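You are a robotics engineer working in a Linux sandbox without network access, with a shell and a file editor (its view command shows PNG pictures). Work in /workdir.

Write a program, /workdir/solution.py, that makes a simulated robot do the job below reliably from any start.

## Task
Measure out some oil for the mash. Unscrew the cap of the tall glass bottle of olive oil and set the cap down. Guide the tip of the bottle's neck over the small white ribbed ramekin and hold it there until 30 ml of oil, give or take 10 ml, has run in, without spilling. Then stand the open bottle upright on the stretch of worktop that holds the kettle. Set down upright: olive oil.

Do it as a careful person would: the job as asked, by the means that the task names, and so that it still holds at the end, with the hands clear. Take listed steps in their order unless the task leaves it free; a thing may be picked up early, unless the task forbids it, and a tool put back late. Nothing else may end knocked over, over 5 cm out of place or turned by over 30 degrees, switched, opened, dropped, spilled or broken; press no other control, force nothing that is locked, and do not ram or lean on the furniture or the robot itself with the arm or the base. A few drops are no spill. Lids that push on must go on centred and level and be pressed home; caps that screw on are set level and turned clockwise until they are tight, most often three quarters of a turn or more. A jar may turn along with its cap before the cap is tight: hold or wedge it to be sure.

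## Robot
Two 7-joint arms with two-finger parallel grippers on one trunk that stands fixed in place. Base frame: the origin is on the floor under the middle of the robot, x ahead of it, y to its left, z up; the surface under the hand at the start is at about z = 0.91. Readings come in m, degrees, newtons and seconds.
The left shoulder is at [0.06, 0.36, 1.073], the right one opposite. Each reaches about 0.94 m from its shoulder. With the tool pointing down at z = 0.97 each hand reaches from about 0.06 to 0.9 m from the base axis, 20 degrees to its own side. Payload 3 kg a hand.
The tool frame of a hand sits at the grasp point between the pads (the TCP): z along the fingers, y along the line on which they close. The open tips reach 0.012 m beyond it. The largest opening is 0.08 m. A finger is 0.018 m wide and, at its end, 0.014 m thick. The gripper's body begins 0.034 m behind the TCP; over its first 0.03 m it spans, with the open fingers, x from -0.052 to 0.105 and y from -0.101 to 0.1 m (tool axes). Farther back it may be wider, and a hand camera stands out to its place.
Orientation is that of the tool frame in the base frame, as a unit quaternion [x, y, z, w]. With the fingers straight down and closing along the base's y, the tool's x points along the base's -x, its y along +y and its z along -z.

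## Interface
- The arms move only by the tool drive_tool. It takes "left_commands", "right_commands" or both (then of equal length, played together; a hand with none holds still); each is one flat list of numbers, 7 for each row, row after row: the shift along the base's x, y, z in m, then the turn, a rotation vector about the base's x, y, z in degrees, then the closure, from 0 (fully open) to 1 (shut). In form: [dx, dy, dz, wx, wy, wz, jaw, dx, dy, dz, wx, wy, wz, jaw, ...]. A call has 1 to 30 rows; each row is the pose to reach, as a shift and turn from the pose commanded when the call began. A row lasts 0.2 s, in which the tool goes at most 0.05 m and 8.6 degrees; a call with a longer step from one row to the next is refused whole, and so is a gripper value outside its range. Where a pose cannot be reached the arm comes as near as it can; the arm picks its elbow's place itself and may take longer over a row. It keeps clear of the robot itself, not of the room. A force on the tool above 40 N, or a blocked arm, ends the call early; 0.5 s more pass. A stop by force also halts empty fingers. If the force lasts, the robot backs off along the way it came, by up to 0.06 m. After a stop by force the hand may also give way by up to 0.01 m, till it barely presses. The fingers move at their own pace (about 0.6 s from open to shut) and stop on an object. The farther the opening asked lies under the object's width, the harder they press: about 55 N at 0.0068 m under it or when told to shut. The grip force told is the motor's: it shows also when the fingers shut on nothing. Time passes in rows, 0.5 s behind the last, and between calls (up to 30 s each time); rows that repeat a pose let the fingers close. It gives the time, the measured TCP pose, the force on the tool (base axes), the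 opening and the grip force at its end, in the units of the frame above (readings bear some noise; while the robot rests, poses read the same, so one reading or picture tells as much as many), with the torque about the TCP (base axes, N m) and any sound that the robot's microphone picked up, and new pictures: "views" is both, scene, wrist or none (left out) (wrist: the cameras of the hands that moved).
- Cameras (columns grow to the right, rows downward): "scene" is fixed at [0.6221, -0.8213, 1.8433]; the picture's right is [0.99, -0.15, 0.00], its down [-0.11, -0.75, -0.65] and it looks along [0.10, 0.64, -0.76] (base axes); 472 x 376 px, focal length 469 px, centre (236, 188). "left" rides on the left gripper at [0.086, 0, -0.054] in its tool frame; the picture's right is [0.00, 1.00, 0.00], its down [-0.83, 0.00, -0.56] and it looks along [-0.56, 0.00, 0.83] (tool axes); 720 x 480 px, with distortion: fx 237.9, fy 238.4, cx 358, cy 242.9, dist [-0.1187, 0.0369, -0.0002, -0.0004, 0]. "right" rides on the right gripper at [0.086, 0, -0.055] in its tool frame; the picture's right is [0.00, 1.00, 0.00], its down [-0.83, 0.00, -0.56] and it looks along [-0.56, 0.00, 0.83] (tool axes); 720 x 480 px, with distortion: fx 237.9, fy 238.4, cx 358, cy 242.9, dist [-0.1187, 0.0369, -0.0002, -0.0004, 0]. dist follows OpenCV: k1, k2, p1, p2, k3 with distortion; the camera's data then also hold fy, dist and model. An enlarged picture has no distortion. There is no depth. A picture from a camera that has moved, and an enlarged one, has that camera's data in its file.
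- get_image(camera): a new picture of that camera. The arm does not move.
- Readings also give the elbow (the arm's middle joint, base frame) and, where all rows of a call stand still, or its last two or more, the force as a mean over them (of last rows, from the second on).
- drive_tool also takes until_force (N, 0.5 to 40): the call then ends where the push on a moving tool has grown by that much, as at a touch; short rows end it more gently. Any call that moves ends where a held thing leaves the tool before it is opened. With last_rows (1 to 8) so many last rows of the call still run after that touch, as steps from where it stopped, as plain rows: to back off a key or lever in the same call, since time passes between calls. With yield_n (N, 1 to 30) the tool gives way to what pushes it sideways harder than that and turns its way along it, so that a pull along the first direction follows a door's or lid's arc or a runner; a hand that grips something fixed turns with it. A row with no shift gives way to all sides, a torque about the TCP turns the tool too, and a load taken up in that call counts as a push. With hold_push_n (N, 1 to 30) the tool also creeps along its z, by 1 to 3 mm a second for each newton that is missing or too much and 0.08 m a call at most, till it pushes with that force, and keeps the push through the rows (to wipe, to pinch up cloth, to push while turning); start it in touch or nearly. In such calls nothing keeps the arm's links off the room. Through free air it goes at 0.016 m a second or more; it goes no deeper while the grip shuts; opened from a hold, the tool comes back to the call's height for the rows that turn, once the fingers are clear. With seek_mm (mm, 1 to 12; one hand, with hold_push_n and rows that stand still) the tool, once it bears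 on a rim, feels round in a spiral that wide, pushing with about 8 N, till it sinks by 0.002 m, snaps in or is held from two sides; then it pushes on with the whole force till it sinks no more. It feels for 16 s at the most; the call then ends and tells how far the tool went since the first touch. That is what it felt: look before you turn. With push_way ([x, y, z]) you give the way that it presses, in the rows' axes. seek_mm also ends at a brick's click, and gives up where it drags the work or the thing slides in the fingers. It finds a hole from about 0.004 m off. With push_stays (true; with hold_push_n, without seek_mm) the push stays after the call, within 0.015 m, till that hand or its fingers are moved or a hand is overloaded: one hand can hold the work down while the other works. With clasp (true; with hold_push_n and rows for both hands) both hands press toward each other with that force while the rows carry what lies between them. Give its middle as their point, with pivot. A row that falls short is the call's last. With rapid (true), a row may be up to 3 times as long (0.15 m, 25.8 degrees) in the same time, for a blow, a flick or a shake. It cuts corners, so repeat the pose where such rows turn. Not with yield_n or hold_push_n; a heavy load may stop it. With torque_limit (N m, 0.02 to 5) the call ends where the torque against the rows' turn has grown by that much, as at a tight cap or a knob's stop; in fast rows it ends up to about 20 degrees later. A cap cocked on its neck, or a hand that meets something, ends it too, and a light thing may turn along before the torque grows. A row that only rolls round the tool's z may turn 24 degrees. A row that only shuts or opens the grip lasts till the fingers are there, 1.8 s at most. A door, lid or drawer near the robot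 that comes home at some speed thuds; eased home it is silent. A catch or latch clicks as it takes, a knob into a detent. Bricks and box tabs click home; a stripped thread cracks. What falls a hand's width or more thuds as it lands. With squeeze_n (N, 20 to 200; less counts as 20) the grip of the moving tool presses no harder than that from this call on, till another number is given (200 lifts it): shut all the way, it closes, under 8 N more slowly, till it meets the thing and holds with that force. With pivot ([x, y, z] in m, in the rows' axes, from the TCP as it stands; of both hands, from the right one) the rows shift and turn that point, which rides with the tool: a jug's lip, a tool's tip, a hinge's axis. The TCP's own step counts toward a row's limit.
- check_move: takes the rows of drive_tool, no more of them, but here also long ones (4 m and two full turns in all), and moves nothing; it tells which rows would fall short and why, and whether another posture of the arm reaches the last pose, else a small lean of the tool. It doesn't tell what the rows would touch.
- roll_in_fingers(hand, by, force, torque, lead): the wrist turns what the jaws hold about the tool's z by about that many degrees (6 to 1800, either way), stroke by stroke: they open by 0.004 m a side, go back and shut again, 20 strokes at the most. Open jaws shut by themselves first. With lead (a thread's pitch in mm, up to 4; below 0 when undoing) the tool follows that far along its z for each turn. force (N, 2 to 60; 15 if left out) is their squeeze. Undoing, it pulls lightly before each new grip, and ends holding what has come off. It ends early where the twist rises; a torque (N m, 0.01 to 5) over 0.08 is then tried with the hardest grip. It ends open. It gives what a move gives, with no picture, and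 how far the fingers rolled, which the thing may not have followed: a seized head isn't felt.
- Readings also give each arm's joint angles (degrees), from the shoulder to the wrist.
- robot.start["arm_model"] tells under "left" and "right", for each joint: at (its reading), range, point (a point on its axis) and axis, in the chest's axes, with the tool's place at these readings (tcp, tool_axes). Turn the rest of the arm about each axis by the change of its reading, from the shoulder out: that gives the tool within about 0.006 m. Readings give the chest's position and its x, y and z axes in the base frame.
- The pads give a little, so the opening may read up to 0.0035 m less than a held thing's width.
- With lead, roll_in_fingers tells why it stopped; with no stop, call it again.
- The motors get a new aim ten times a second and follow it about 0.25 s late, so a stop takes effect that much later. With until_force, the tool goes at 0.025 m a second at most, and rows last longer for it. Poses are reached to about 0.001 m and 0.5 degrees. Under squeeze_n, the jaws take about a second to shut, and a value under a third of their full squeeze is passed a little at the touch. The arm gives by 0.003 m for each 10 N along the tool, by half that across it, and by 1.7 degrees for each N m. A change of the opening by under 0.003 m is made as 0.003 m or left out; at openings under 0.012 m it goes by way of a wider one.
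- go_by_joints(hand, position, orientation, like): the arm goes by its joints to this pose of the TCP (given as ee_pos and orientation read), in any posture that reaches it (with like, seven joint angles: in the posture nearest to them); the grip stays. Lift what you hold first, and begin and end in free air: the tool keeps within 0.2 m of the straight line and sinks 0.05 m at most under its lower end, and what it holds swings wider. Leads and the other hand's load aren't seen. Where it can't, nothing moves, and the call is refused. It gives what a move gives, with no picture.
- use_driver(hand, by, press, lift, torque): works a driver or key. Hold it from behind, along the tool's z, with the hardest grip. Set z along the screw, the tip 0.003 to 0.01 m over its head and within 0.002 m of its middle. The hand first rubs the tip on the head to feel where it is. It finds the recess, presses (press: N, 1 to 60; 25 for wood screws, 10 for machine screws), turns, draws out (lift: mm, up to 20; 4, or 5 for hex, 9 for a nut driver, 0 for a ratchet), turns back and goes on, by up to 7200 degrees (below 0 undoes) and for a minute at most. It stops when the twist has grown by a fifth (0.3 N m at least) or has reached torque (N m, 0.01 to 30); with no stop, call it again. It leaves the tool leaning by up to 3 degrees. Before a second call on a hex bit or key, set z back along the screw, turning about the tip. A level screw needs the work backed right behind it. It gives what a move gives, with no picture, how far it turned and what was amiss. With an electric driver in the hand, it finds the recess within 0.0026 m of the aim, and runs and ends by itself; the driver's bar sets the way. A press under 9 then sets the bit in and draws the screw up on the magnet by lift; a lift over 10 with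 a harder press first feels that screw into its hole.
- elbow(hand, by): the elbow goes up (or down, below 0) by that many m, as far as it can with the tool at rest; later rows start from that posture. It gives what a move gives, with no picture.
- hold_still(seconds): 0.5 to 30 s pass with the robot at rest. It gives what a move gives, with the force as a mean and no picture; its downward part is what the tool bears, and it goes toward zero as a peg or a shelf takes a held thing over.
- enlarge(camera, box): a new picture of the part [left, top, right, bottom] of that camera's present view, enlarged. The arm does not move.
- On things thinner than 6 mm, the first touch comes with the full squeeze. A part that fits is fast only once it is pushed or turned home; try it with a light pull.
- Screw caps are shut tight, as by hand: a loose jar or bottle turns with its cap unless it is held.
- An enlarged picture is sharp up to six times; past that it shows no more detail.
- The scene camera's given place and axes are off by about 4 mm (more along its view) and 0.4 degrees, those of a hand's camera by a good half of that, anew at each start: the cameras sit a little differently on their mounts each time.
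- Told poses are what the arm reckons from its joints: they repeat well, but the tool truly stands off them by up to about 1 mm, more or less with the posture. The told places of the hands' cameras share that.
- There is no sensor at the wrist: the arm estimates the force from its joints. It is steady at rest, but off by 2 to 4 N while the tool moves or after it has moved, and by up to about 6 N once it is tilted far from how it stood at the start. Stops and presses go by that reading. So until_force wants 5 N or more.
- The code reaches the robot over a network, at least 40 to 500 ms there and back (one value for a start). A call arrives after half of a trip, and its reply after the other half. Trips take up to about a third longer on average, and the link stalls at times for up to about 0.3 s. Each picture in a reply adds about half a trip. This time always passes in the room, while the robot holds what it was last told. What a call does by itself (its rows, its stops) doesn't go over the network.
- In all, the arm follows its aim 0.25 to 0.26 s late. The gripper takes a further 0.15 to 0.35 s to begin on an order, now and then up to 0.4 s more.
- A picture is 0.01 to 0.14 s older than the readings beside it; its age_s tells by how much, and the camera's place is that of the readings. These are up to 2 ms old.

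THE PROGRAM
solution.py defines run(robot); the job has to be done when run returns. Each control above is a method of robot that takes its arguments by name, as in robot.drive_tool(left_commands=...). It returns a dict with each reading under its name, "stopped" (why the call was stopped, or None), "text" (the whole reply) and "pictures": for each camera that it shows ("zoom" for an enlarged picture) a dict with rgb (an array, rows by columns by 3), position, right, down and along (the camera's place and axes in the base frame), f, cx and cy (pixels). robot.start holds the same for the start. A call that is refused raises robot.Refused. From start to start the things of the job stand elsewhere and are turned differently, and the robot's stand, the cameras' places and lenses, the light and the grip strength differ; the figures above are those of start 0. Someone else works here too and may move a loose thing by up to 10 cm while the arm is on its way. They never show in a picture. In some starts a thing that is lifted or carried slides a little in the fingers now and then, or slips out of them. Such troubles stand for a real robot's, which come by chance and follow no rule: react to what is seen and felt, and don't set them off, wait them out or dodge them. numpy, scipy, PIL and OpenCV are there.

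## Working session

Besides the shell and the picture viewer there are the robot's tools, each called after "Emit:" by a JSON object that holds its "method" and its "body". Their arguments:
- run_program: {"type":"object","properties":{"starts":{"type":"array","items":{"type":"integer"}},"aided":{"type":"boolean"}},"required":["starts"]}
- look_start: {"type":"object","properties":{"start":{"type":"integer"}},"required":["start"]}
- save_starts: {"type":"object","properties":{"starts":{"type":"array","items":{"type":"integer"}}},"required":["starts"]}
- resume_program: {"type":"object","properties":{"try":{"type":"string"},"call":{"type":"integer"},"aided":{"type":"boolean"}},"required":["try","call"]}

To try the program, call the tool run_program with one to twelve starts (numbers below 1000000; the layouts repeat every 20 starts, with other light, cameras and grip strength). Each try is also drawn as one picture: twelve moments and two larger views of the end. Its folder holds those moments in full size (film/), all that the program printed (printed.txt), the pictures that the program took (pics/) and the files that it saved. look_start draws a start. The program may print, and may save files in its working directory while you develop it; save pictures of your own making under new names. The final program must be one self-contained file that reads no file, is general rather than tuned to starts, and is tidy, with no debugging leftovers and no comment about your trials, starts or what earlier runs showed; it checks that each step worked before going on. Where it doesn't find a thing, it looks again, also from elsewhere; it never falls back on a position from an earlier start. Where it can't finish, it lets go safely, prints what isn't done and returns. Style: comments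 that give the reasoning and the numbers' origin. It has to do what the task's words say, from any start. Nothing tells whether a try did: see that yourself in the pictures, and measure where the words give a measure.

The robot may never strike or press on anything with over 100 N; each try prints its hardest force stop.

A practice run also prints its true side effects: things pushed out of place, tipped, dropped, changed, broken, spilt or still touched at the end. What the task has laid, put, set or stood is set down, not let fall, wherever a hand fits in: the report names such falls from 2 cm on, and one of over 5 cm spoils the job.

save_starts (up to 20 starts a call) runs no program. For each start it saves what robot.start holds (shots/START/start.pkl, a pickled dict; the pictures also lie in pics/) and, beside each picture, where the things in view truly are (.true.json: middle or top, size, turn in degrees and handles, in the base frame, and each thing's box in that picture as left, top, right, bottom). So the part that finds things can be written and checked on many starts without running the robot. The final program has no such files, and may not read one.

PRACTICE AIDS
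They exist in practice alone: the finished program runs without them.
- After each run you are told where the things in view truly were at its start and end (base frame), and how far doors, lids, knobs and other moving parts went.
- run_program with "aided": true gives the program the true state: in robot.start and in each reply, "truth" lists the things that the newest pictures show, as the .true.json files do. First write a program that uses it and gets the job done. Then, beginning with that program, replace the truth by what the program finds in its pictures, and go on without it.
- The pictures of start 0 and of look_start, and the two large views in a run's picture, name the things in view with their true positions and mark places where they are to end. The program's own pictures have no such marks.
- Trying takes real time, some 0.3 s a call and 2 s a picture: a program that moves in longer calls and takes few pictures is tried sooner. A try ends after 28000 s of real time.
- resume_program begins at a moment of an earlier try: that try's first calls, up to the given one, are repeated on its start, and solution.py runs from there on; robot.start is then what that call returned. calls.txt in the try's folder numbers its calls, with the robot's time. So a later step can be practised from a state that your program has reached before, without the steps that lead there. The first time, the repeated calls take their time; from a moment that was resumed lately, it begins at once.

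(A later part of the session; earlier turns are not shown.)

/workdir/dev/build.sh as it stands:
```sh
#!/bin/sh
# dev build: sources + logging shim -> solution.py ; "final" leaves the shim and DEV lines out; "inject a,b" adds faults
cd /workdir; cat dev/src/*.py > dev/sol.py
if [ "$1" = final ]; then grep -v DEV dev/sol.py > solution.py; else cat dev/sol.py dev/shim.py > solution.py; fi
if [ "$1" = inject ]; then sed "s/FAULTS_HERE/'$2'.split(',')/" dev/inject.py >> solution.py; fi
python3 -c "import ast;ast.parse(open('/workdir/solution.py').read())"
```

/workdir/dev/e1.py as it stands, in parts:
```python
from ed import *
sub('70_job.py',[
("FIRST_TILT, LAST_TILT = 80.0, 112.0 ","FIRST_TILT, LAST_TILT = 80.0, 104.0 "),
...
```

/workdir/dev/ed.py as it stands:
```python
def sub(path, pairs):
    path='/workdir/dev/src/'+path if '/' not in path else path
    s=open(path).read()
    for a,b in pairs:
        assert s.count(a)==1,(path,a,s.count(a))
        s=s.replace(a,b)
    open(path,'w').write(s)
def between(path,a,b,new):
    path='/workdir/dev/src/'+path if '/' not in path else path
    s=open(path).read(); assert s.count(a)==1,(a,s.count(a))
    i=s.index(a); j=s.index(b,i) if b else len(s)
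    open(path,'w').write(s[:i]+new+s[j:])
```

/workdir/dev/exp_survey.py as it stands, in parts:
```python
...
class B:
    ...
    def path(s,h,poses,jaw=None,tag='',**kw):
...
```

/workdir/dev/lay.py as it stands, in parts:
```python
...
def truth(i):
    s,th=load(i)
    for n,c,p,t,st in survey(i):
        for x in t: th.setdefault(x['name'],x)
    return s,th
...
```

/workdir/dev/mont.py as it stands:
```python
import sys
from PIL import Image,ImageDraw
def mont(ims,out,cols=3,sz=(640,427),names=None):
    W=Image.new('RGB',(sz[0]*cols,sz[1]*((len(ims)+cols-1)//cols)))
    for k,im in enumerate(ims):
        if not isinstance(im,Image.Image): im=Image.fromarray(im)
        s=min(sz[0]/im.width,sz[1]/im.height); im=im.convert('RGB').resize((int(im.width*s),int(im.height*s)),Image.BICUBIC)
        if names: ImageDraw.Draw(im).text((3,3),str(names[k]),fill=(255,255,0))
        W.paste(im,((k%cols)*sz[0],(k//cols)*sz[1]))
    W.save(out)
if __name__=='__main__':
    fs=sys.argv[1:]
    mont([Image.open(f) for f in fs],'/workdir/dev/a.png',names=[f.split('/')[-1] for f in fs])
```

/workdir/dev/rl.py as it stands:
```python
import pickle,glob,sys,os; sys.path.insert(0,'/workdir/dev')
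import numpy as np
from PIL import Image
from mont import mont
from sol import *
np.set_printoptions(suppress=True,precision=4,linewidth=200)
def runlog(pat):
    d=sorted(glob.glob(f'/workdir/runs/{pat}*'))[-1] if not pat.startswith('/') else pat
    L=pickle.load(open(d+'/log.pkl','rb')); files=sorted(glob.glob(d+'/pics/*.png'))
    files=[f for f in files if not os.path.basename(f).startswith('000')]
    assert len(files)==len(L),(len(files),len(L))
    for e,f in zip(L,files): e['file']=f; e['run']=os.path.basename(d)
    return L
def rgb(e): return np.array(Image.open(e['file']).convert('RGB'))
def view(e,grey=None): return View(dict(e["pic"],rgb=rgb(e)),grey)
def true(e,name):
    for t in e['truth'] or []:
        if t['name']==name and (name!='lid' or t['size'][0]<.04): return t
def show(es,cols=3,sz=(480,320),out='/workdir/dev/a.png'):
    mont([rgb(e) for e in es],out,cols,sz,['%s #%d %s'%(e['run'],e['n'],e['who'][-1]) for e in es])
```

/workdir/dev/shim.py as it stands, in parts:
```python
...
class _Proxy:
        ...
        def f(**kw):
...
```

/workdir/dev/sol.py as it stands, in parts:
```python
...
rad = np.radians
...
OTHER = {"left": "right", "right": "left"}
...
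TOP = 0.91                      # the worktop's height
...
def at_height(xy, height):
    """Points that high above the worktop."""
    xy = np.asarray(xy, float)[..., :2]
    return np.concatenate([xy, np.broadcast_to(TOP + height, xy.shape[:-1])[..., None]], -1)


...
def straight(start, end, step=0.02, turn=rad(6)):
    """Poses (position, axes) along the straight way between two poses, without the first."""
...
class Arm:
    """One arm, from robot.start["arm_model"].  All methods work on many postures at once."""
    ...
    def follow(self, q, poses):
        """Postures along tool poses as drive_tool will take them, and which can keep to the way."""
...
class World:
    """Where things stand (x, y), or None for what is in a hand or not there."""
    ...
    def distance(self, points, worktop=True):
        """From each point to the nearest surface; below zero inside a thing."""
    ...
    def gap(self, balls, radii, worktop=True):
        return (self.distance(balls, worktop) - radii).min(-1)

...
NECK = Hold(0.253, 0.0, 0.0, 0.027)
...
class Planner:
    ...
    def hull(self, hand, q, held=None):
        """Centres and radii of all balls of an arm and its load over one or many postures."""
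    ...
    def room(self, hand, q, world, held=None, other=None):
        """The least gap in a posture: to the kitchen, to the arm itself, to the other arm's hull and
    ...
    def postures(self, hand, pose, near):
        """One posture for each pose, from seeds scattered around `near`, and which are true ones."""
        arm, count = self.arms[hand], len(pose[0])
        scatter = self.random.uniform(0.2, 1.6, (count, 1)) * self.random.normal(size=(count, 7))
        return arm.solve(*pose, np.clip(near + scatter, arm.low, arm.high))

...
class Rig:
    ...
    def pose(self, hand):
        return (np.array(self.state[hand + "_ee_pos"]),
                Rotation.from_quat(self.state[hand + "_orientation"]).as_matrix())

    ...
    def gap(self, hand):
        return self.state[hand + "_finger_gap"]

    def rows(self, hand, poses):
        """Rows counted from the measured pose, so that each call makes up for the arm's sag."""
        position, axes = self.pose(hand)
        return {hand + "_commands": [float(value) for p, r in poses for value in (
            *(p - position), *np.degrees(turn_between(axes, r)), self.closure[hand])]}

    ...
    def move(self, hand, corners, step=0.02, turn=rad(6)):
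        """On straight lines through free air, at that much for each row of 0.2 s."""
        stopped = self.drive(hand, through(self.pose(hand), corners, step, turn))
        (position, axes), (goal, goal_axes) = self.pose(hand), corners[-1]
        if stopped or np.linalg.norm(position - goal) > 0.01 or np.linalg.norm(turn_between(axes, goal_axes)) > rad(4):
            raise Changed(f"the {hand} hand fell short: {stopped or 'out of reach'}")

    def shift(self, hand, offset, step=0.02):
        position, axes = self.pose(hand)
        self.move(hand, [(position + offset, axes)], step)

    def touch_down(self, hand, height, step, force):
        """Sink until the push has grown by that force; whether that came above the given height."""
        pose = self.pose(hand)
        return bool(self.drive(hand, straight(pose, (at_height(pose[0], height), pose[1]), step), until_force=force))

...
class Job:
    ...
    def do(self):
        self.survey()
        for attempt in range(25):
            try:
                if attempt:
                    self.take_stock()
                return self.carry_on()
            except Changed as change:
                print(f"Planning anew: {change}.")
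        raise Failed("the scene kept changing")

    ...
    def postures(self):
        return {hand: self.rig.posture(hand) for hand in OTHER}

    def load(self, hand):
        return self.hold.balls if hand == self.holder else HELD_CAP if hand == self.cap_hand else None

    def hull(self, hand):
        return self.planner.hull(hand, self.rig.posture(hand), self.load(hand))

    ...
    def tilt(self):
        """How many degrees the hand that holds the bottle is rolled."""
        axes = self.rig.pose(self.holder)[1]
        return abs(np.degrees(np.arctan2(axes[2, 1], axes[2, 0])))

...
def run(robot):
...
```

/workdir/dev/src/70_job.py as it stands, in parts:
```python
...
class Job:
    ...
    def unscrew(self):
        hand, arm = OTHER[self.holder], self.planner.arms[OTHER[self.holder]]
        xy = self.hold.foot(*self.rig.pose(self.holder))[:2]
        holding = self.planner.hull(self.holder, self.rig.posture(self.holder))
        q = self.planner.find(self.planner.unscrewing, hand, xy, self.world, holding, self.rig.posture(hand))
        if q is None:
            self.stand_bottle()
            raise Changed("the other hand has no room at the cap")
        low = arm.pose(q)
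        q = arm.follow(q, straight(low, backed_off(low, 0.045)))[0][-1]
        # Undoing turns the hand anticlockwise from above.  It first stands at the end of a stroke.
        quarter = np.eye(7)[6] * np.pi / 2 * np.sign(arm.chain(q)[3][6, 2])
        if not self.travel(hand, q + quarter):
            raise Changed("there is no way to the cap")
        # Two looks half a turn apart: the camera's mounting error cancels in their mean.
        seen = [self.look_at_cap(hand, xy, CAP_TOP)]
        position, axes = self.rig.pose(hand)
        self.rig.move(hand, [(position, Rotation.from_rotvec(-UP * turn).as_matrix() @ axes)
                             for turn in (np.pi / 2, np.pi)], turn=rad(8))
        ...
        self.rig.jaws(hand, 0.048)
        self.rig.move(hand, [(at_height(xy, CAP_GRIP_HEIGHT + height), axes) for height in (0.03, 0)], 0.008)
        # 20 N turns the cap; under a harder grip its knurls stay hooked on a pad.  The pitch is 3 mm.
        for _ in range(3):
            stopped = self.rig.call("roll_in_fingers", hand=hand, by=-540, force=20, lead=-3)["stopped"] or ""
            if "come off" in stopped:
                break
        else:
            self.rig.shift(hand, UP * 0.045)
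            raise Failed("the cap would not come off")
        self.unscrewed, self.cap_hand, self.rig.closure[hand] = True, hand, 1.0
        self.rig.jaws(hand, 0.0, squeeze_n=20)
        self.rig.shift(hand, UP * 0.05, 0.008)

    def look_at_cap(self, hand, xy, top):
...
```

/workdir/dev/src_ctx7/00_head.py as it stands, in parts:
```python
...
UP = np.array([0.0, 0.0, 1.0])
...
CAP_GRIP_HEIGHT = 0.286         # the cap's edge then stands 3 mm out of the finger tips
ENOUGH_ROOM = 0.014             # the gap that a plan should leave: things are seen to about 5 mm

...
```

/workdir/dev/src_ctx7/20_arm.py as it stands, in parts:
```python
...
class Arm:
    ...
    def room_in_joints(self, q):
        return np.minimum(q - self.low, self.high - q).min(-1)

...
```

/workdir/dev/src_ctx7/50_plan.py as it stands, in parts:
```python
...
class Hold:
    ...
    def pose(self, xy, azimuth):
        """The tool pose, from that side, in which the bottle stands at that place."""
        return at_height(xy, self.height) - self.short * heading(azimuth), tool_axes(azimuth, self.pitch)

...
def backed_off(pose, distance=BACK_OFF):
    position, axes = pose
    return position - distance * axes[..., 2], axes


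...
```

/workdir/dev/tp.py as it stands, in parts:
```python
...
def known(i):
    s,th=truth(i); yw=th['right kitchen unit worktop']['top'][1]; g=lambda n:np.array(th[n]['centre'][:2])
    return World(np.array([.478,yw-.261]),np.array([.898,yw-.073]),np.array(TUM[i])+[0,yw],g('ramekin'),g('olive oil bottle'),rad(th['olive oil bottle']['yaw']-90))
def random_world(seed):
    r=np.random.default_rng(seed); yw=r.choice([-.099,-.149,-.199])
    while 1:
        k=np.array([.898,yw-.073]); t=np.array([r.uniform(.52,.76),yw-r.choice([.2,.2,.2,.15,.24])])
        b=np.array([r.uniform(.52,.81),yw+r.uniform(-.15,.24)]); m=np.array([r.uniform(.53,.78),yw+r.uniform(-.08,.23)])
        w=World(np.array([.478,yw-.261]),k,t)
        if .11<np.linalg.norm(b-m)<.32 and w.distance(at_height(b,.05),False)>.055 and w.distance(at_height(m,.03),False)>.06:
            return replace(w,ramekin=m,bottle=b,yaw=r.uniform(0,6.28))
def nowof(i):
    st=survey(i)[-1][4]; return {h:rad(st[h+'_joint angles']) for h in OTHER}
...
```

```bash
cd /workdir; python3 dev/sum.py 034 | grep -v Done: | sed 's/ w:[0-9]*:[0-9.]*//g' | cut -c1-330; grep -B7 "fell short" runs/034_start51/log.txt | grep -v TRUE | cut -c1-260;  grep -B7 "left its way" runs/034_start59/log.txt | grep -v TRUE| cut -c1-260
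```

```text
== 034_start46 cpu 4.7 conf 0.8 tumerr 5 tum:l:0.79 bot:r:0.86 ram:r:0.90 c:5mm:0.83 c:3mm:0.80 
  #42 ANEW: the bottle now stands where there is room to work. bot:r:0.46 ram:r:0.89 c:9mm:0.49 bias:4,-1:0.48 cap:0.52 cap:0.87 cap:0.72 gauge:0.72/0.78 c:4mm:0.46 
  hold h 0.120..0.121 pitch -1..1 score>=0.38  oil |94.6° 2 7 10 13 13 |95.2° 15 21 24 28 =27.8
== 034_start47 cpu 4.6 conf 0.85 tumerr 3 tum:l:0.86 bot:r:0.38 bot:l:0.90 ram:r:0.95 c:3mm:0.80 c:1mm:0.82 
  #46 ANEW: the bottle now stands where there is room to work. bot:r:0.51 ram:r:0.94 c:2mm:0.66 bias:2,-3:0.48 cap:0.61 cap:0.83 cap:0.67 gauge:0.83/0.89 c:4mm:0.65 
  hold h 0.119..0.120 pitch -1..0 score>=0.36  oil |94.0° 3 7 10 13 16 20 22 24 26 26 27 30 =29.2
== 034_start48 cpu 3.9 conf 0.83 tumerr 3 tum:l:0.80 bot:r:0.14 bot:l:0.22 bot:s:0.20 bot:r:0.90 ram:r:0.65 c:5mm:0.63 bias:2,2:0.49 cap:0.45 cap:0.89 cap:0.74 gauge:0.80/0.81 c:4mm:0.71 
  hold h 0.119..0.120 pitch -0..1 score>=0.40  oil |94.6° 3 10 13 13 18 21 22 23 26 26 26 =26.1
== 034_start49 cpu 5.9 conf 0.73 tumerr 4 tum:l:0.58 bot:r:0.18 bot:l:0.77 ram:r:0.93 c:4mm:0.62 bias:-1,-0:0.52 cap:0.67 cap:0.60 cap:0.51 gauge:0.91/1.00 c:3mm:0.59 
  hold h 0.119..0.120 pitch -2..-0 score>=0.31  oil |94.6° 3 8 12 13 16 18 21 21 19 |95.2° 21 26 29 =30.0
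== 034_start50 cpu 6.6 conf 0.92 tumerr 3 tum:l:0.93 bot:r:0.76 ram:r:0.57 c:2mm:0.56 bias:4,0:0.47 cap:0.51 cap:0.90 cap:0.73 gauge:0.77/0.76 c:1mm:0.61 
  hold h 0.120..0.129 pitch -0..1 score>=0.44  oil |93.4° 4 12 13 16 18 19 23 23 25 26 26 28 28 29 =29.6
== 034_start51 cpu 5.1 conf 0.88 tumerr 3 tum:l:0.75 bot:r:0.22 bot:l:0.88 ram:r:0.74 c:5mm:0.56 bias:2,0:0.47 cap:0.88 cap:0.47 
  #62 96.1 unscrew drive l [0.5932, -0.0897, 1.2441] F[0.8, 2. TEXT left hand out of reach, approached as far as the arm can: row 6 (row 6: the arm is stretched; short by 0.004 m and 0.0 degrees) 
  #62 ANEW: the left hand fell short: out of reach. ram:l:0.73 cap:0.46 gauge:0.87/0.89 c:2mm:0.54 
  hold h 0.119..0.121 pitch -0..0 score>=0.40  oil |93.4° 6 10 12 13 16 18 19 20 22 24 24 25 |94.0° 25 24 25 24 |94.6° 26 29 =31.4
== 034_start52 cpu 11.0 conf 0.51 tumerr 1 tum:l:0.65 bot:r:0.61 ram:r:0.89 c:7mm:0.76 c:2mm:0.74 
  #42 ANEW: the bottle now stands where there is room to work. bot:r:0.20 bot:l:0.69 ram:r:0.51 c:2mm:0.42 bias:6,2:0.49 cap:0.49 cap:0.81 cap:0.60 gauge:0.90/0.75 c:2mm:0.44 
  hold h 0.119..0.120 pitch -1..0 score>=0.29  oil |93.4° 3 8 11 13 17 18 19 |94.0° 23 25 30 =31.4
== 034_start54 cpu 1.8 conf 0.84 tumerr 4 tum:l:0.59 bot:r:0.92 ram:r:0.90 c:8mm:0.46 bias:7,-1:0.44 cap:0.57 cap:0.86 cap:0.53 gauge:0.87/0.94 c:4mm:0.48 
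  hold h 0.120..0.121 pitch -1..1 score>=0.31  oil |95.2° 4 9 13 17 21 22 22 26 28 28 30 =30.0
== 034_start55 cpu 1.5 conf 0.87 tumerr 1 tum:l:0.68 bot:r:0.61 ram:r:0.43 ram:l:0.90 c:7mm:0.69 bias:2,-3:0.51 cap:0.48 cap:0.72 cap:0.69 gauge:0.82/0.94 c:3mm:0.68 
  hold h 0.119..0.121 pitch -0..0 score>=0.33  oil |94.6° 6 11 13 18 22 23 23 |95.2° 27 28 =29.6
== 034_start57 cpu 4.9 conf 0.88 tumerr 2 tum:l:0.80 bot:r:1.05 ram:r:0.87 c:11mm:0.73 c:3mm:0.78 
  #47 ANEW: the bottle now stands where there is room to work. bot:r:0.54 ram:r:0.87 c:11mm:0.56 bias:-2,3:0.51 cap:0.54 cap:0.89 cap:0.74 gauge:0.90/0.91 c:2mm:0.58 
  hold h 0.119..0.126 pitch -0..0 score>=0.45  oil |94.0° 4 10 13 18 22 24 26 28 29 =27.8
== 034_start58 cpu 9.2 conf 0.85 tumerr 1 tum:l:0.79 bot:r:0.43 ram:r:0.89 c:1mm:0.81 c:1mm:0.86 
  #48 ANEW: the bottle now stands where there is room to work. bot:r:0.49 ram:r:0.89 c:3mm:0.58 bias:3,0:0.52 cap:0.48 cap:0.87 cap:0.73 gauge:0.79/0.69 
  #112 ANEW: the bottle slid in the fingers. ram:r:0.79 c:4mm:0.63 c:2mm:0.57 bias:3,-2:0.49 gauge:0.78/0.74 c:2mm:0.62 
  hold h 0.120..0.151 pitch -1..2 score>=0.40  oil |95.2° 4 10 13 16 21 22 23 24 24 |95.8° 24 27 30 =31.8
== 034_start59 cpu 4.8 conf 0.87 tumerr 1 tum:l:0.87 bot:r:0.77 ram:r:0.90 c:4mm:0.86 c:1mm:0.88 
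  #43 ANEW: the bottle now stands where there is room to work. bot:r:0.25 bot:l:0.97 ram:r:0.90 c:6mm:0.59 bias:4,1:0.44 cap:0.75 cap:0.90 cap:0.54 
  #100 ANEW: the right arm left its way: another posture. ram:s:0.30 ram:r:0.33 ram:r:0.42 ram:r:0.38 ram:r:0.49 gauge:0.51/0.71 
  #126 ANEW: the bottle slid in the fingers. ram:r:0.63 c:2mm:0.68 c:3mm:0.45 bias:2,-2:0.49 gauge:0.87/0.81 c:2mm:0.45 
  hold h 0.119..0.148 pitch -1..1 score>=0.32  oil |94.0° 7 13 19 21 26 29 =30.0
#60 92.7 unscrew roll_ l [0.5945, -0.0902, 1.205] F[-0.3, 1.8, -1.5] gap 0.0322 q[40, 32, 0, 53, 0, 95, 103] STOP it has come off its thread and is still held TEXT fingers rolled: -421.0 | strokes: 4
#61 94.2 unscrew/jaws drive l [0.5944, -0.0902, 1.205] F[-0.2, 1.8, -1.5] gap 0.0322 q[40, 32, 0, 53, 0, 95, 103]
#62 96.1 unscrew drive l [0.5932, -0.0897, 1.2441] F[0.8, 2.3, -0.7] gap 0.0322 q[40, 44, 0, 27, 0, 110, 103] TEXT left hand out of reach, approached as far as the arm can: row 6 (row 6: the arm is stretched; short by 0.004 m and 0.0 degrees)
Planning anew: the left hand fell short: out of reach.
#95 138.8 set_cap_down drive r [0.6875, -0.3871, 0.9356] F[-0.3, 1.3, 2.1] gap 0.0497 q[-61, 49, 70, 105, -52, 65, -111]
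#96 140.6 set_cap_down/jaws drive r [0.6875, -0.3867, 0.9354] F[-1.1, 0.8, 2.5] gap 0.0796 q[-61, 49, 70, 105, -52, 65, -111]
#97  set_cap_down/look_at_cap enlar right
DEV look_at_cap [ 0.686  -0.3853] 0.54 (array([ 0.6878, -0.3894]), np.float32(0.6175274))
#98 142.5 set_cap_down drive r [0.6874, -0.3877, 0.9846] F[1.4, 1.0, 1.3] gap 0.0796 q[-63, 46, 74, 104, -48, 69, -113]
#99 145.9 pour/travel/hop go_by r [0.677, -0.4618, 1.3074] F[0.2, 0.9, 1.0] gap 0.0796 q[-79, 42, 109, 92, -72, 90, -122] dq 2.3 cpu 1.6
#100 147.0 pour/travel/hop go_by r [0.6101, -0.4035, 1.3417] F[0.4, -0.2, 0.2] gap 0.0796 q[-87, 42, 123, 97, -63, 96, -104] dq 15.3
Planning anew: the right arm left its way: another posture.
```

```bash
cd /workdir/dev; cat > t.py <<'E'
from rl import *
L=runlog('034_start59')
es=[e for e in L if 100<e['n']<126 and ('locate_ramekin' in e['who'] or '__init__' in e['who'])]
show(es[:12],4,(320,240))
E
python3 t.py
```

```text
(no output)
```

View /workdir/dev/a.png

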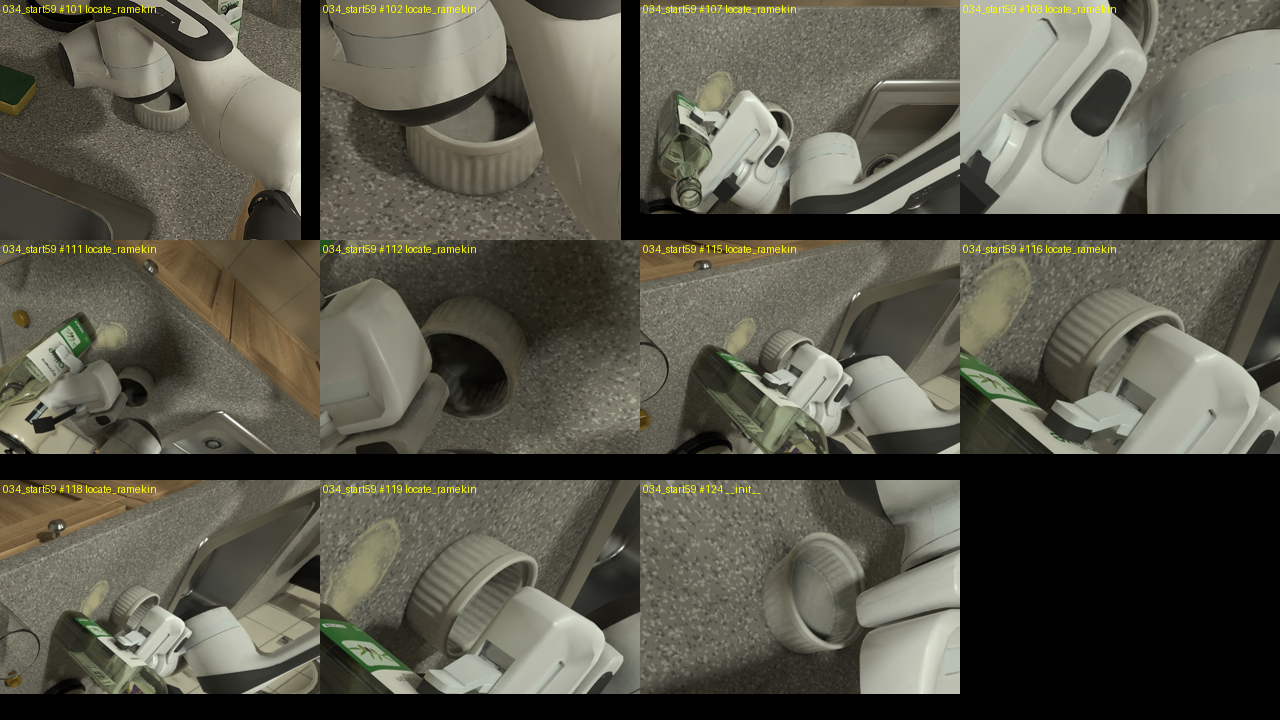

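```bash
cd /workdir/dev; cat > e2.py <<'E'
from ed import *
sub('70_job.py',[
('''        q = arm.follow(q, straight(low, backed_off(low, 0.045)))[0][-1]
''','''        q = arm.follow(q, straight(low, backed_off(low, CAP_LIFT)))[0][-1]
'''),
('''            self.rig.shift(hand, UP * 0.045)
''','''            self.rig.shift(hand, UP * CAP_LIFT)
'''),
('''        self.rig.shift(hand, UP * 0.05, 0.008)
''','''        self.rig.move(hand, [(at_height(xy, CAP_GRIP_HEIGHT + CAP_LIFT), self.rig.pose(hand)[1])], 0.008)
'''),
])
sub('50_plan.py',[("straight(low, backed_off(low, 0.045))","straight(low, backed_off(low, CAP_LIFT))")])
sub('00_head.py',[("ENOUGH_ROOM =","CAP_LIFT = 0.045                # from that much higher the fingers, or the held cap, clear the bottle by 25 mm\nENOUGH_ROOM =")])
E
python3 e2.py; sh build.sh; cat tp.py; nproc
```

```text
import sys,time; sys.path.insert(0,'/workdir/dev')
from lay import *; from sol import *
np.set_printoptions(suppress=True,precision=3,linewidth=200)
TUM=[(.658,-.2),(.745,-.2),(.518,-.2),(.686,-.147),(.608,-.2),(.66,-.2),(.601,-.2),(.56,-.2),(.575,-.2),(.606,-.2),(.534,-.2),(.753,-.2),(.529,-.2),(.692,-.239),(.729,-.2),(.62,-.2),(.736,-.2),(.689,-.144),(.744,-.2),(.534,-.2)]
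def known(i):
    s,th=truth(i); yw=th['right kitchen unit worktop']['top'][1]; g=lambda n:np.array(th[n]['centre'][:2])
    return World(np.array([.478,yw-.261]),np.array([.898,yw-.073]),np.array(TUM[i])+[0,yw],g('ramekin'),g('olive oil bottle'),rad(th['olive oil bottle']['yaw']-90))
def random_world(seed):
    r=np.random.default_rng(seed); yw=r.choice([-.099,-.149,-.199])
    while 1:
        k=np.array([.898,yw-.073]); t=np.array([r.uniform(.52,.76),yw-r.choice([.2,.2,.2,.15,.24])])
        b=np.array([r.uniform(.52,.81),yw+r.uniform(-.15,.24)]); m=np.array([r.uniform(.53,.78),yw+r.uniform(-.08,.23)])
        w=World(np.array([.478,yw-.261]),k,t)
        if .11<np.linalg.norm(b-m)<.32 and w.distance(at_height(b,.05),False)>.055 and w.distance(at_height(m,.03),False)>.06:
            return replace(w,ramekin=m,bottle=b,yaw=r.uniform(0,6.28))
def nowof(i):
    st=survey(i)[-1][4]; return {h:rad(st[h+'_joint angles']) for h in OTHER}
D=lambda q:np.degrees(q).round().astype(int)
if __name__=='__main__':
    a,b=map(int,sys.argv[1:3])
    for n in range(a,b):
        w=known(n) if n<20 else random_world(n); P=Planner(truth(n%20)[0]); now=nowof(n%20)
        t=time.time(); m=P.grip_for_job(w,now,True); t1=time.time()-t; s=''
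        if m is None:
            m=P.move_by_neck(w,now,True)
            s='NONE' if m is None else 'neck -> %s az %d %s'%(m.place,np.degrees(wrap(m.azimuth)),m.detour)
        t2=time.time()-t
        if m:
            arm=P.arms[m.hand]; p,R=arm.pose(m.grip); pre=arm.follow(m.grip,straight((p,R),backed_off((p,R))))[0][-1]
            r=P.route(m.hand,now[m.hand],pre,w,None,P.hull(OTHER[m.hand],now[OTHER[m.hand]]))
            s='%s az %d %s route %s '%(m.hand,np.degrees(np.arctan2(R[1,2],R[0,2])),D(m.grip),r and len(r))+s
        print(n,w.bottle,w.ramekin,'%.1f %.1f %.1f'%(t1,t2,time.time()-t),s,flush=True)
2
```

```bash
cd /workdir/dev; cat src/20_arm.py | sed -n 1,200p | grep -n "def \|class " ; grep -n "def follow" -A22 src/20_arm.py; cat lay.py
```

```text
21:def place(balls, position, axes):
26:class Arm:
35:    def __init__(self, start, hand):
51:    def chain(self, q):
64:    def pose(self, q):
67:    def balls(self, q):
81:    def apart(self, q, other):
85:    def room_in_joints(self, q):
88:    def step(self, q, position, axes, damping):
99:    def solve(self, position, axes, seeds):
107:    def follow(self, q, poses):
107:    def follow(self, q, poses):
108-        """Postures along tool poses as drive_tool will take them, and which can keep to the way."""
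109-        trail, good = [], np.ones(q.shape[:-1], bool)
110-        for position, axes in poses:
111-            before = q
112-            for _ in range(2):
113-                change, miss = self.step(q, position, axes, 1e-5)
114-                q = q + change
115-            # A joint that runs three times as fast as the tool turns marks a singular posture.
116-            good &= (miss < 0.004) & (np.abs(q - before).max(-1) < rad(18))
117-            trail.append(q)
118-        return np.array(trail), good
import pickle,sys,json; sys.path.insert(0,'/workdir/dev')
from common import *
def survey(i):
    return pickle.load(open(f'/workdir/runs/{"009" if i<10 else "010"}_start{i}/pics.pkl','rb'))
def truth(i):
    s,th=load(i)
    for n,c,p,t,st in survey(i):
        for x in t: th.setdefault(x['name'],x)
    return s,th
if __name__=='__main__':
  for i in range(20):
    s,th=truth(i)
    if i==0:
        for k,v in th.items(): print(k,v)
    g=lambda n:th[n].get('centre',th[n].get('top'))[:2] if n in th else None
    print(i,'w',g('right kitchen unit worktop')[1],'B',g('olive oil bottle'),th['olive oil bottle']['yaw']%90,'R',g('ramekin'),'T',g('tumbler'),'K',g('kettle base'),'L',np.round(s['left_ee_pos'],2),np.round(s['right_ee_pos'],2))
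```

```bash
cd /workdir/dev; cat > dry.py <<'E'
"""Kinematic dry run of the whole Job on random layouts, with perfect sight."""
import sys,time,io,contextlib,traceback; sys.path.insert(0,'/workdir/dev')
import sol
from tp import *
class Fake:
    class Refused(Exception): pass
    def __init__(s,n,w,seed):
        s.start=dict(truth(n%20)[0]); s.arms={h:Arm(s.start,h) for h in OTHER}; s.q=nowof(n%20); s.gap=dict.fromkeys(OTHER,.08); s.t=0; s.job=None; s.oil=0; s.least=(1,''); s.calls=0
        s.start.update(s.state())
    def state(s,stopped=None):
        d=dict(time=s.t,text='',stopped=stopped)
        for h in OTHER:
            p,R=s.arms[h].pose(s.q[h]); d.update({h+'_ee_pos':p,h+'_orientation':Rotation.from_matrix(R).as_quat(),h+'_joint angles':np.degrees(s.q[h]),h+'_finger_gap':s.gap[h]})
        return d
    def note(s,h,trail,who):
        j=s.job; s.calls+=1
        if any(k in who for k in ('touch_down','jaws','set_cap_down')) and 'hop' not in who: return
        w=j.world
        if 'hop' not in who: w=replace(w,bottle=None)
        r=j.planner.room(h,np.array(trail),w,j.load(h),j.hull(OTHER[h]) if 'unscrew' not in who else None).min()
        if r<s.least[0]: s.least=(r,'/'.join(who[::-1]))
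    def who(s): return [f.name for f in traceback.extract_stack()[:-2] if f.filename.endswith('sol.py') and f.name not in('call','drive','move','run','do','carry_on')][::-1][:3]
    def drive_tool(s,until_force=None,squeeze_n=None,**rows):
        stopped=None; j=s.job
        for k,v in rows.items():
            h=k.split('_')[0]; v=np.reshape(v,(-1,7)); p,R=s.arms[h].pose(s.q[h]); assert len(v)<=30
            st=np.diff(np.vstack([np.zeros(6),v[:,:6]]),axis=0); assert np.linalg.norm(st[:,:3],axis=1).max()<=.0501,'step'
            poses=[(p+r[:3],Rotation.from_rotvec(rad(r[3:6])).as_matrix()@R) for r in v]
            if until_force:
                z=TOP+(j.hold.height if h==j.holder else .017)
                if poses[-1][0][2]<z: poses=[x for x in poses if x[0][2]>z]+[(at_height(p,z-TOP),R)]; stopped='touch'
            tr,good=s.arms[h].follow(s.q[h],poses); s.q[h]=np.clip(tr[-1],s.arms[h].low,s.arms[h].high); s.note(h,tr,s.who())
            p,R=s.arms[h].pose(s.q[h]); o=.08*(1-v[-1,6]); s.t+=.2*len(v)+.5
            s.gap[h]=max(o,.032 if R[2,2]<-.9 else .061 if p[2]<TOP+.2 else .026)
            if h==j.holder and j.tilt()>93.5: s.oil=min(s.oil+2,(j.tilt()-93.5)*22)
        return s.state(stopped)
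    def go_by_joints(s,hand,like,**k):
        s.note(hand,np.linspace(s.q[hand],rad(like),12),s.who()); s.q[hand]=rad(like); s.t+=1.7; return s.state()
    def roll_in_fingers(s,hand,**k):
        a=s.arms[hand]; p,R=a.pose(s.q[hand]); s.q[hand]=a.follow(s.q[hand],[(p+UP*.009,R)])[0][-1]; s.q[hand][6]=rad(np.random.default_rng(s.calls).uniform(-140,140)); s.gap[hand]=.032; s.t+=30
        return s.state('it has come off')
    def hold_still(s,seconds):
        s.t+=seconds+.5; j=s.job
        if j.tilt()>93.5: s.oil=max(s.oil,min(s.oil+2,(j.tilt()-93.5)*22))
        return s.state()
class G:
    def __init__(s,rig,eye,xy): s.place=xy; s.rig=rig
    def look(s,screen): pass
    def read(s,screen,before): return s.rig.robot.oil
sol.Gauge=G; sol.find_shoulder=lambda v,p,e:(e,.5); Rig.look=lambda *a:None
class Dry(Job):
    def survey(s): s.world=s.w0; s.home=s.postures()
    def locate_bottle(s,low,high): s.world=replace(s.world,bottle=(low+high)/2)
    def locate_ramekin(s,*a): pass
    def check_ramekin(s,*a): pass
    def guard(s,h): return lambda:None
    def bottle_ahead(s,h,hold): return s.world.bottle+s.rnd.normal(0,.002,2)
    def look_at_cap(s,h,xy,top): return xy
    def has_slid(s):
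        if s.hold is NECK or s.rnd.random()>s.p_slide or s.rig.pose(s.holder)[0][2]<TOP+s.hold.height+.02: return False
        s.hold=replace(s.hold,height=s.hold.height+s.rnd.uniform(.01,.03)); return True
def dry(n,p_slide=0.03,verbose=False):
    w=known(n) if n<20 else random_world(n); f=Fake(n,w,n); j=Dry(f); f.job=j; j.w0=w; j.rnd=np.random.default_rng(n); j.p_slide=p_slide
    sol.Job=lambda r:j; out=io.StringIO(); t=time.time()
    with contextlib.redirect_stdout(out): run(f)
    L=[l for l in out.getvalue().split('\n') if l and not l.startswith('DEV')]
    msg=' | '.join(l.replace('Planning anew: ','')[:60] for l in L if not l.startswith(('Done','  ','Trace')) and 'room to work' not in l)
    print(n,'OK ' if L[-1].startswith('Done') else 'BAD','neck' if 'room to work' in out.getvalue() else '    ','b',w.bottle-w.corner,'r',w.ramekin-w.corner,'cpu %.0f'%(time.time()-t),'room %.0f %s'%(f.least[0]*1e3,f.least[1]),msg[:300],flush=True)
    if verbose: print(out.getvalue())
    return j
if __name__=='__main__':
    for n in range(*map(int,sys.argv[1:])): dry(n)
E
export OMP_NUM_THREADS=1 OPENBLAS_NUM_THREADS=1; timeout 500 python3 dry.py 20 26
```

```text
20 OK       b [0.077 0.315] r [0.154 0.203] cpu 14 room 6 set_cap_down/travel/hop 
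21 OK  neck b [0.32  0.375] r [0.101 0.389] cpu 20 room 6 set_cap_down/travel/hop 
22 OK       b [0.068 0.366] r [0.167 0.487] cpu 10 room 6 set_cap_down/travel/hop 
23 OK       b [0.174 0.229] r [0.149 0.348] cpu 6 room 6 set_cap_down/travel/hop 
24 OK  neck b [0.257 0.431] r [0.23  0.308] cpu 13 room 6 set_cap_down/travel/hop 
25 OK       b [0.077 0.199] r [0.244 0.465] cpu 12 room 6 set_cap_down/travel/hop the bottle slid in the fingers.
```

```bash
cd /workdir/dev; export OMP_NUM_THREADS=1 OPENBLAS_NUM_THREADS=1; (python3 dry.py 26 130 > dry_a.txt 2>&1 &  python3 dry.py 130 234 > dry_b.txt 2>&1 ; wait); echo finished
```

```text
Still running in the background as job /tmp/bash_jobs.1000/00a5b5d30ba1 (pid 8813).
```

```bash
cd /workdir/dev; cat dry_a.txt dry_b.txt | wc -l; cat dry_a.txt dry_b.txt | grep -v "OK .*room [0-9]* [a-z_/]* *\(the bottle slid in the fingers.[ |]*\)*$" | cut -c1-330
```

```text
208
29 OK  neck b [0.193 0.214] r [0.084 0.187] cpu 14 room -15 unscrew the bottle slid in the fingers.
34 OK  neck b [0.193 0.487] r [0.28  0.391] cpu 16 room -15 unscrew 
44 OK  neck b [0.311 0.39 ] r [0.057 0.428] cpu 27 room 6 set_cap_down/travel/hop there is no way to the bottle.
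45 OK       b [0.056 0.132] r [0.082 0.399] cpu 23 room -0 unscrew there is no way to the bottle.
46 OK  neck b [0.177 0.19 ] r [0.152 0.474] cpu 23 room -1 unscrew 
63 OK  neck b [0.162 0.497] r [0.176 0.332] cpu 14 room -2 unscrew 
72 OK  neck b [0.109 0.156] r [0.231 0.277] cpu 13 room 6 set_cap_down/travel/hop there is no way to a place for the cap.
74 OK  neck b [0.198 0.31 ] r [0.108 0.438] cpu 39 room 6 set_cap_down/travel/hop the bottle slid in the fingers. | the oil cannot be poured and watched from this grip. | the bottle slid in the fingers.
84 OK  neck b [0.259 0.456] r [0.109 0.409] cpu 10 room -1 unscrew 
97 OK  neck b [0.193 0.493] r [0.097 0.412] cpu 45 room -1 unscrew 
125 OK  neck b [0.155 0.181] r [0.077 0.423] cpu 54 room 6 set_cap_down/travel/hop the oil cannot be poured and watched from this grip.
133 OK  neck b [0.222 0.2  ] r [0.177 0.424] cpu 13 room -2 unscrew 
139 OK  neck b [0.294 0.407] r [0.072 0.22 ] cpu 13 room -1 unscrew 
164 OK       b [0.148 0.174] r [0.096 0.48 ] cpu 31 room 6 set_cap_down/travel/hop the oil cannot be poured and watched from this grip.
171 OK  neck b [0.199 0.217] r [0.257 0.351] cpu 16 room -15 unscrew 
175 OK  neck b [0.064 0.128] r [0.08  0.279] cpu 20 room -2 unscrew 
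176 OK  neck b [0.312 0.45 ] r [0.257 0.293] cpu 11 room -15 unscrew 
180 OK  neck b [0.202 0.192] r [0.096 0.344] cpu 16 room -15 unscrew 
182 OK  neck b [0.235 0.491] r [0.072 0.263] cpu 11 room -1 unscrew 
185 OK  neck b [0.247 0.203] r [0.109 0.226] cpu 34 room 5 set_cap_down/travel/hop the bottle slid in the fingers. | the oil cannot be poured and watched from this grip.
189 OK  neck b [0.176 0.434] r [0.087 0.19 ] cpu 15 room -15 unscrew 
191 OK       b [0.071 0.267] r [0.2   0.394] cpu 17 room 6 set_cap_down/travel/hop there is no way to the bottle.
193 OK  neck b [0.209 0.261] r [0.193 0.462] cpu 10 room -1 unscrew 
204 OK  neck b [0.221 0.199] r [0.055 0.244] cpu 9 room -15 unscrew 
213 OK  neck b [0.159 0.266] r [0.151 0.44 ] cpu 25 room -1 set_cap_down/travel/hop 
221 OK  neck b [0.304 0.373] r [0.132 0.453] cpu 13 room -1 unscrew 
223 OK  neck b [0.194 0.306] r [0.075 0.444] cpu 18 room -15 unscrew 
```

```bash
cd /workdir/dev; export OMP_NUM_THREADS=1; cat > t.py <<'E'
from dry import *
a=Arm(truth(0)[0],'left'); print(np.degrees(a.low),np.degrees(a.high))
old=Fake.note
def note(s,h,trail,who):
    if who[0]=='unscrew':
        tr=np.array(trail); print(who,D(tr[0]),D(tr[-1]),np.degrees(s.arms[h].room_in_joints(tr).min()).round())
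    old(s,h,trail,who)
Fake.note=note
dry(29); dry(34)
E
python3 t.py; sed -n 35,50p src/20_arm.py; sed -n 85,87p src/20_arm.py
```

```text
[-164.  -99. -164.   15. -164.  -33. -209.] [164.  99. 164. 174. 164. 150. 119.]
29 OK  neck b [0.193 0.214] r [0.084 0.187] cpu 13 room -15 unscrew ['unscrew'] [  22   13    4   77   -1   90 -128] [33 13 -9 7 | ['unscrew'] [33 13 -9 78  2 89 43] [33 12 -9 85  2 83 43] 61 | ['unscrew'] [ 33  12  -9  82   2  86 119] [ 33  13  -9  77   | the bottle slid in the fingers.
34 OK  neck b [0.193 0.487] r [0.28  0.391] cpu 15 room -15 unscrew ['unscrew'] [22 17  7 70 -2 92 38] [   9   19   25   70   -8 | ['unscrew'] [   8   18   25   72   -7   91 -132] [   7   17  | ['unscrew'] [  8  17  25  77  -7  88 119] [  9  19  25  70  
    def __init__(self, start, hand):
        model = start["arm_model"][hand]
        chest, origin = np.array(start["chest axes"]).T, np.array(start["chest position"])
        self.zero = rad(model["at"])
        self.low, self.high = rad(model["range"]).T
        # The controller swings the elbow about near a joint's end and near the stretched elbow,
        # and towards 150 degrees of joint 6 the hand folds against the forearm.
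        self.low[3], self.high[5] = rad(15), rad(150)
        self.points = np.array(model["point"]) @ chest.T + origin
        self.axes = np.array(model["axis"]) @ chest.T
        self.axes /= np.linalg.norm(self.axes, axis=1, keepdims=True)
        self.tcp = chest @ model["tcp"] + origin
        self.tool = Rotation.from_matrix(chest @ np.array(model["tool_axes"]).T).as_matrix()
        self.mirror = -1 if hand == "left" else 1       # the left arm is the right one's mirror image
        self.skew = np.cross(np.eye(3), self.axes[:, None])

    def room_in_joints(self, q):
        return np.minimum(q - self.low, self.high - q).min(-1)
```

```bash
cd /workdir/dev; export OMP_NUM_THREADS=1 OPENBLAS_NUM_THREADS=1; python3 - <<'E'
from ed import *
sub('./dry.py',[("uniform(-140,140)","uniform(-150,60)"),
("def dry(n,","""def wide_world(seed):
    r=np.random.default_rng(seed); yw=r.choice([-.049,-.099,-.149,-.199,-.249],p=[.08,.28,.28,.28,.08])
    while 1:
        k=np.array([.898,yw-.073]); t=np.array([r.uniform(.52,.76),yw-r.choice([.2,.2,.2,.15,.24])])
        b=np.array([r.uniform(.5,.86),yw+r.uniform(-.22,.245)]); m=np.array([r.uniform(.52,.83),yw+r.uniform(-.2,.23)])
        w=World(np.array([.478,yw-.261]),k,t)
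        if .1<np.linalg.norm(b-m)<.36 and w.distance(at_height(b,.05),False)>.05 and w.distance(at_height(m,.03),False)>.055:
            return replace(w,ramekin=m,bottle=b,yaw=r.uniform(0,6.28))
def dry(n,"""),
("known(n) if n<20 else random_world(n); f=","known(n) if n<20 else random_world(n) if n<1000 else wide_world(n); f="),
("'r',w.ramekin-w.corner,","'r',w.ramekin-w.corner,'t',w.tumbler-w.corner,'y %.2f'%w.corner[1],")])
E
python3 - <<'E'
from tp import *
W=[known(i) for i in range(20)]
B=np.array([w.bottle-w.corner for w in W]); R=np.array([w.ramekin-w.corner for w in W])
print('bottle',B.min(0),B.max(0),'ram',R.min(0),R.max(0),'dist',np.sort(np.linalg.norm(B-R,axis=1)))
print(np.sort(R[:,1]),np.sort(R[:,0]),np.sort(B[:,0]),np.sort(B[:,1]),sep='\n')
print('gap b',np.sort([replace(w,bottle=None,ramekin=None).distance(at_height(w.bottle,.05),False) for w in W])[:5],'gap r',np.sort([replace(w,bottle=None,ramekin=None).distance(at_height(w.ramekin,.03),False) for w in W])[:5])
E
(timeout 1100 python3 dry.py 1000 1070 > dry_a.txt 2>&1 &  timeout 1100 python3 dry.py 1070 1140 > dry_b.txt 2>&1 ; wait); echo finished
```

```text
bottle [0.025 0.125] [0.329 0.5  ] ram [0.049 0.197] [0.287 0.484] dist [0.114 0.138 0.139 0.141 0.147 0.151 0.159 0.16  0.161 0.181 0.19  0.203 0.22  0.244 0.247 0.257 0.258 0.268 0.303 0.343]
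[0.197 0.216 0.22  0.233 0.244 0.307 0.328 0.341 0.354 0.362 0.372 0.381 0.405 0.419 0.449 0.452 0.454 0.465 0.476 0.484]
[0.049 0.054 0.088 0.103 0.124 0.132 0.15  0.167 0.174 0.18  0.195 0.196 0.212 0.218 0.235 0.258 0.259 0.276 0.28  0.287]
[0.025 0.101 0.112 0.127 0.139 0.154 0.154 0.164 0.168 0.179 0.182 0.186 0.19  0.243 0.244 0.256 0.26  0.272 0.29  0.329]
[0.125 0.126 0.14  0.157 0.205 0.217 0.227 0.234 0.263 0.283 0.289 0.318 0.334 0.351 0.362 0.371 0.373 0.42  0.453 0.5  ]
gap b [0.052 0.061 0.068 0.076 0.078] gap r [0.078 0.085 0.09  0.09  0.099]
Still running in the background as job /tmp/bash_jobs.1000/96747e8f9c71 (pid 9069).
```

```bash
cd /workdir/dev; cat dry_a.txt dry_b.txt | wc -l; cat dry_a.txt dry_b.txt | grep -v "OK .*room [0-9]* [a-z_/]* *\(the bottle slid in the fingers.[ |]*\)*$" | cut -c1-300
```

```text
140
1050 OK       b [0.053 0.177] r [0.283 0.45 ] t [0.113 0.061] y -0.41 cpu 18 room 6 set_cap_down/travel/hop there is no way to the bottle.
1086 OK       b [0.037 0.236] r [0.196 0.447] t [0.217 0.061] y -0.46 cpu 21 room 6 set_cap_down/travel/hop there is no way to the bottle. | the bottle slid in the fingers.
1104 OK  neck b [0.225 0.377] r [0.08  0.093] t [0.186 0.061] y -0.31 cpu 33 room 6 set_cap_down/travel/hop the other hand has no room at the cap.
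1118 OK       b [0.025 0.099] r [0.227 0.348] t [0.248 0.061] y -0.41 cpu 62 room 6 set_cap_down/travel/hop there is no way to the bottle. | there is no way to the bottle. | there is no way to the bottle. | there is no way to the bottle. | there is no way to the bottle. | the bottle slid in the fing
1129 OK  neck b [0.16  0.376] r [0.261 0.356] t [0.166 0.061] y -0.41 cpu 16 room 6 set_cap_down/travel/hop the other hand has no room at the cap.
1130 OK  neck b [0.172 0.463] r [0.177 0.152] t [0.272 0.061] y -0.36 cpu 82 room 6 set_cap_down/travel/hop there is no way to the bottle. | there is no way to the bottle. | there is no way to the bottle. | there is no way to the bottle. | there is no way to the bottle. | the bottle slid in the fing
```

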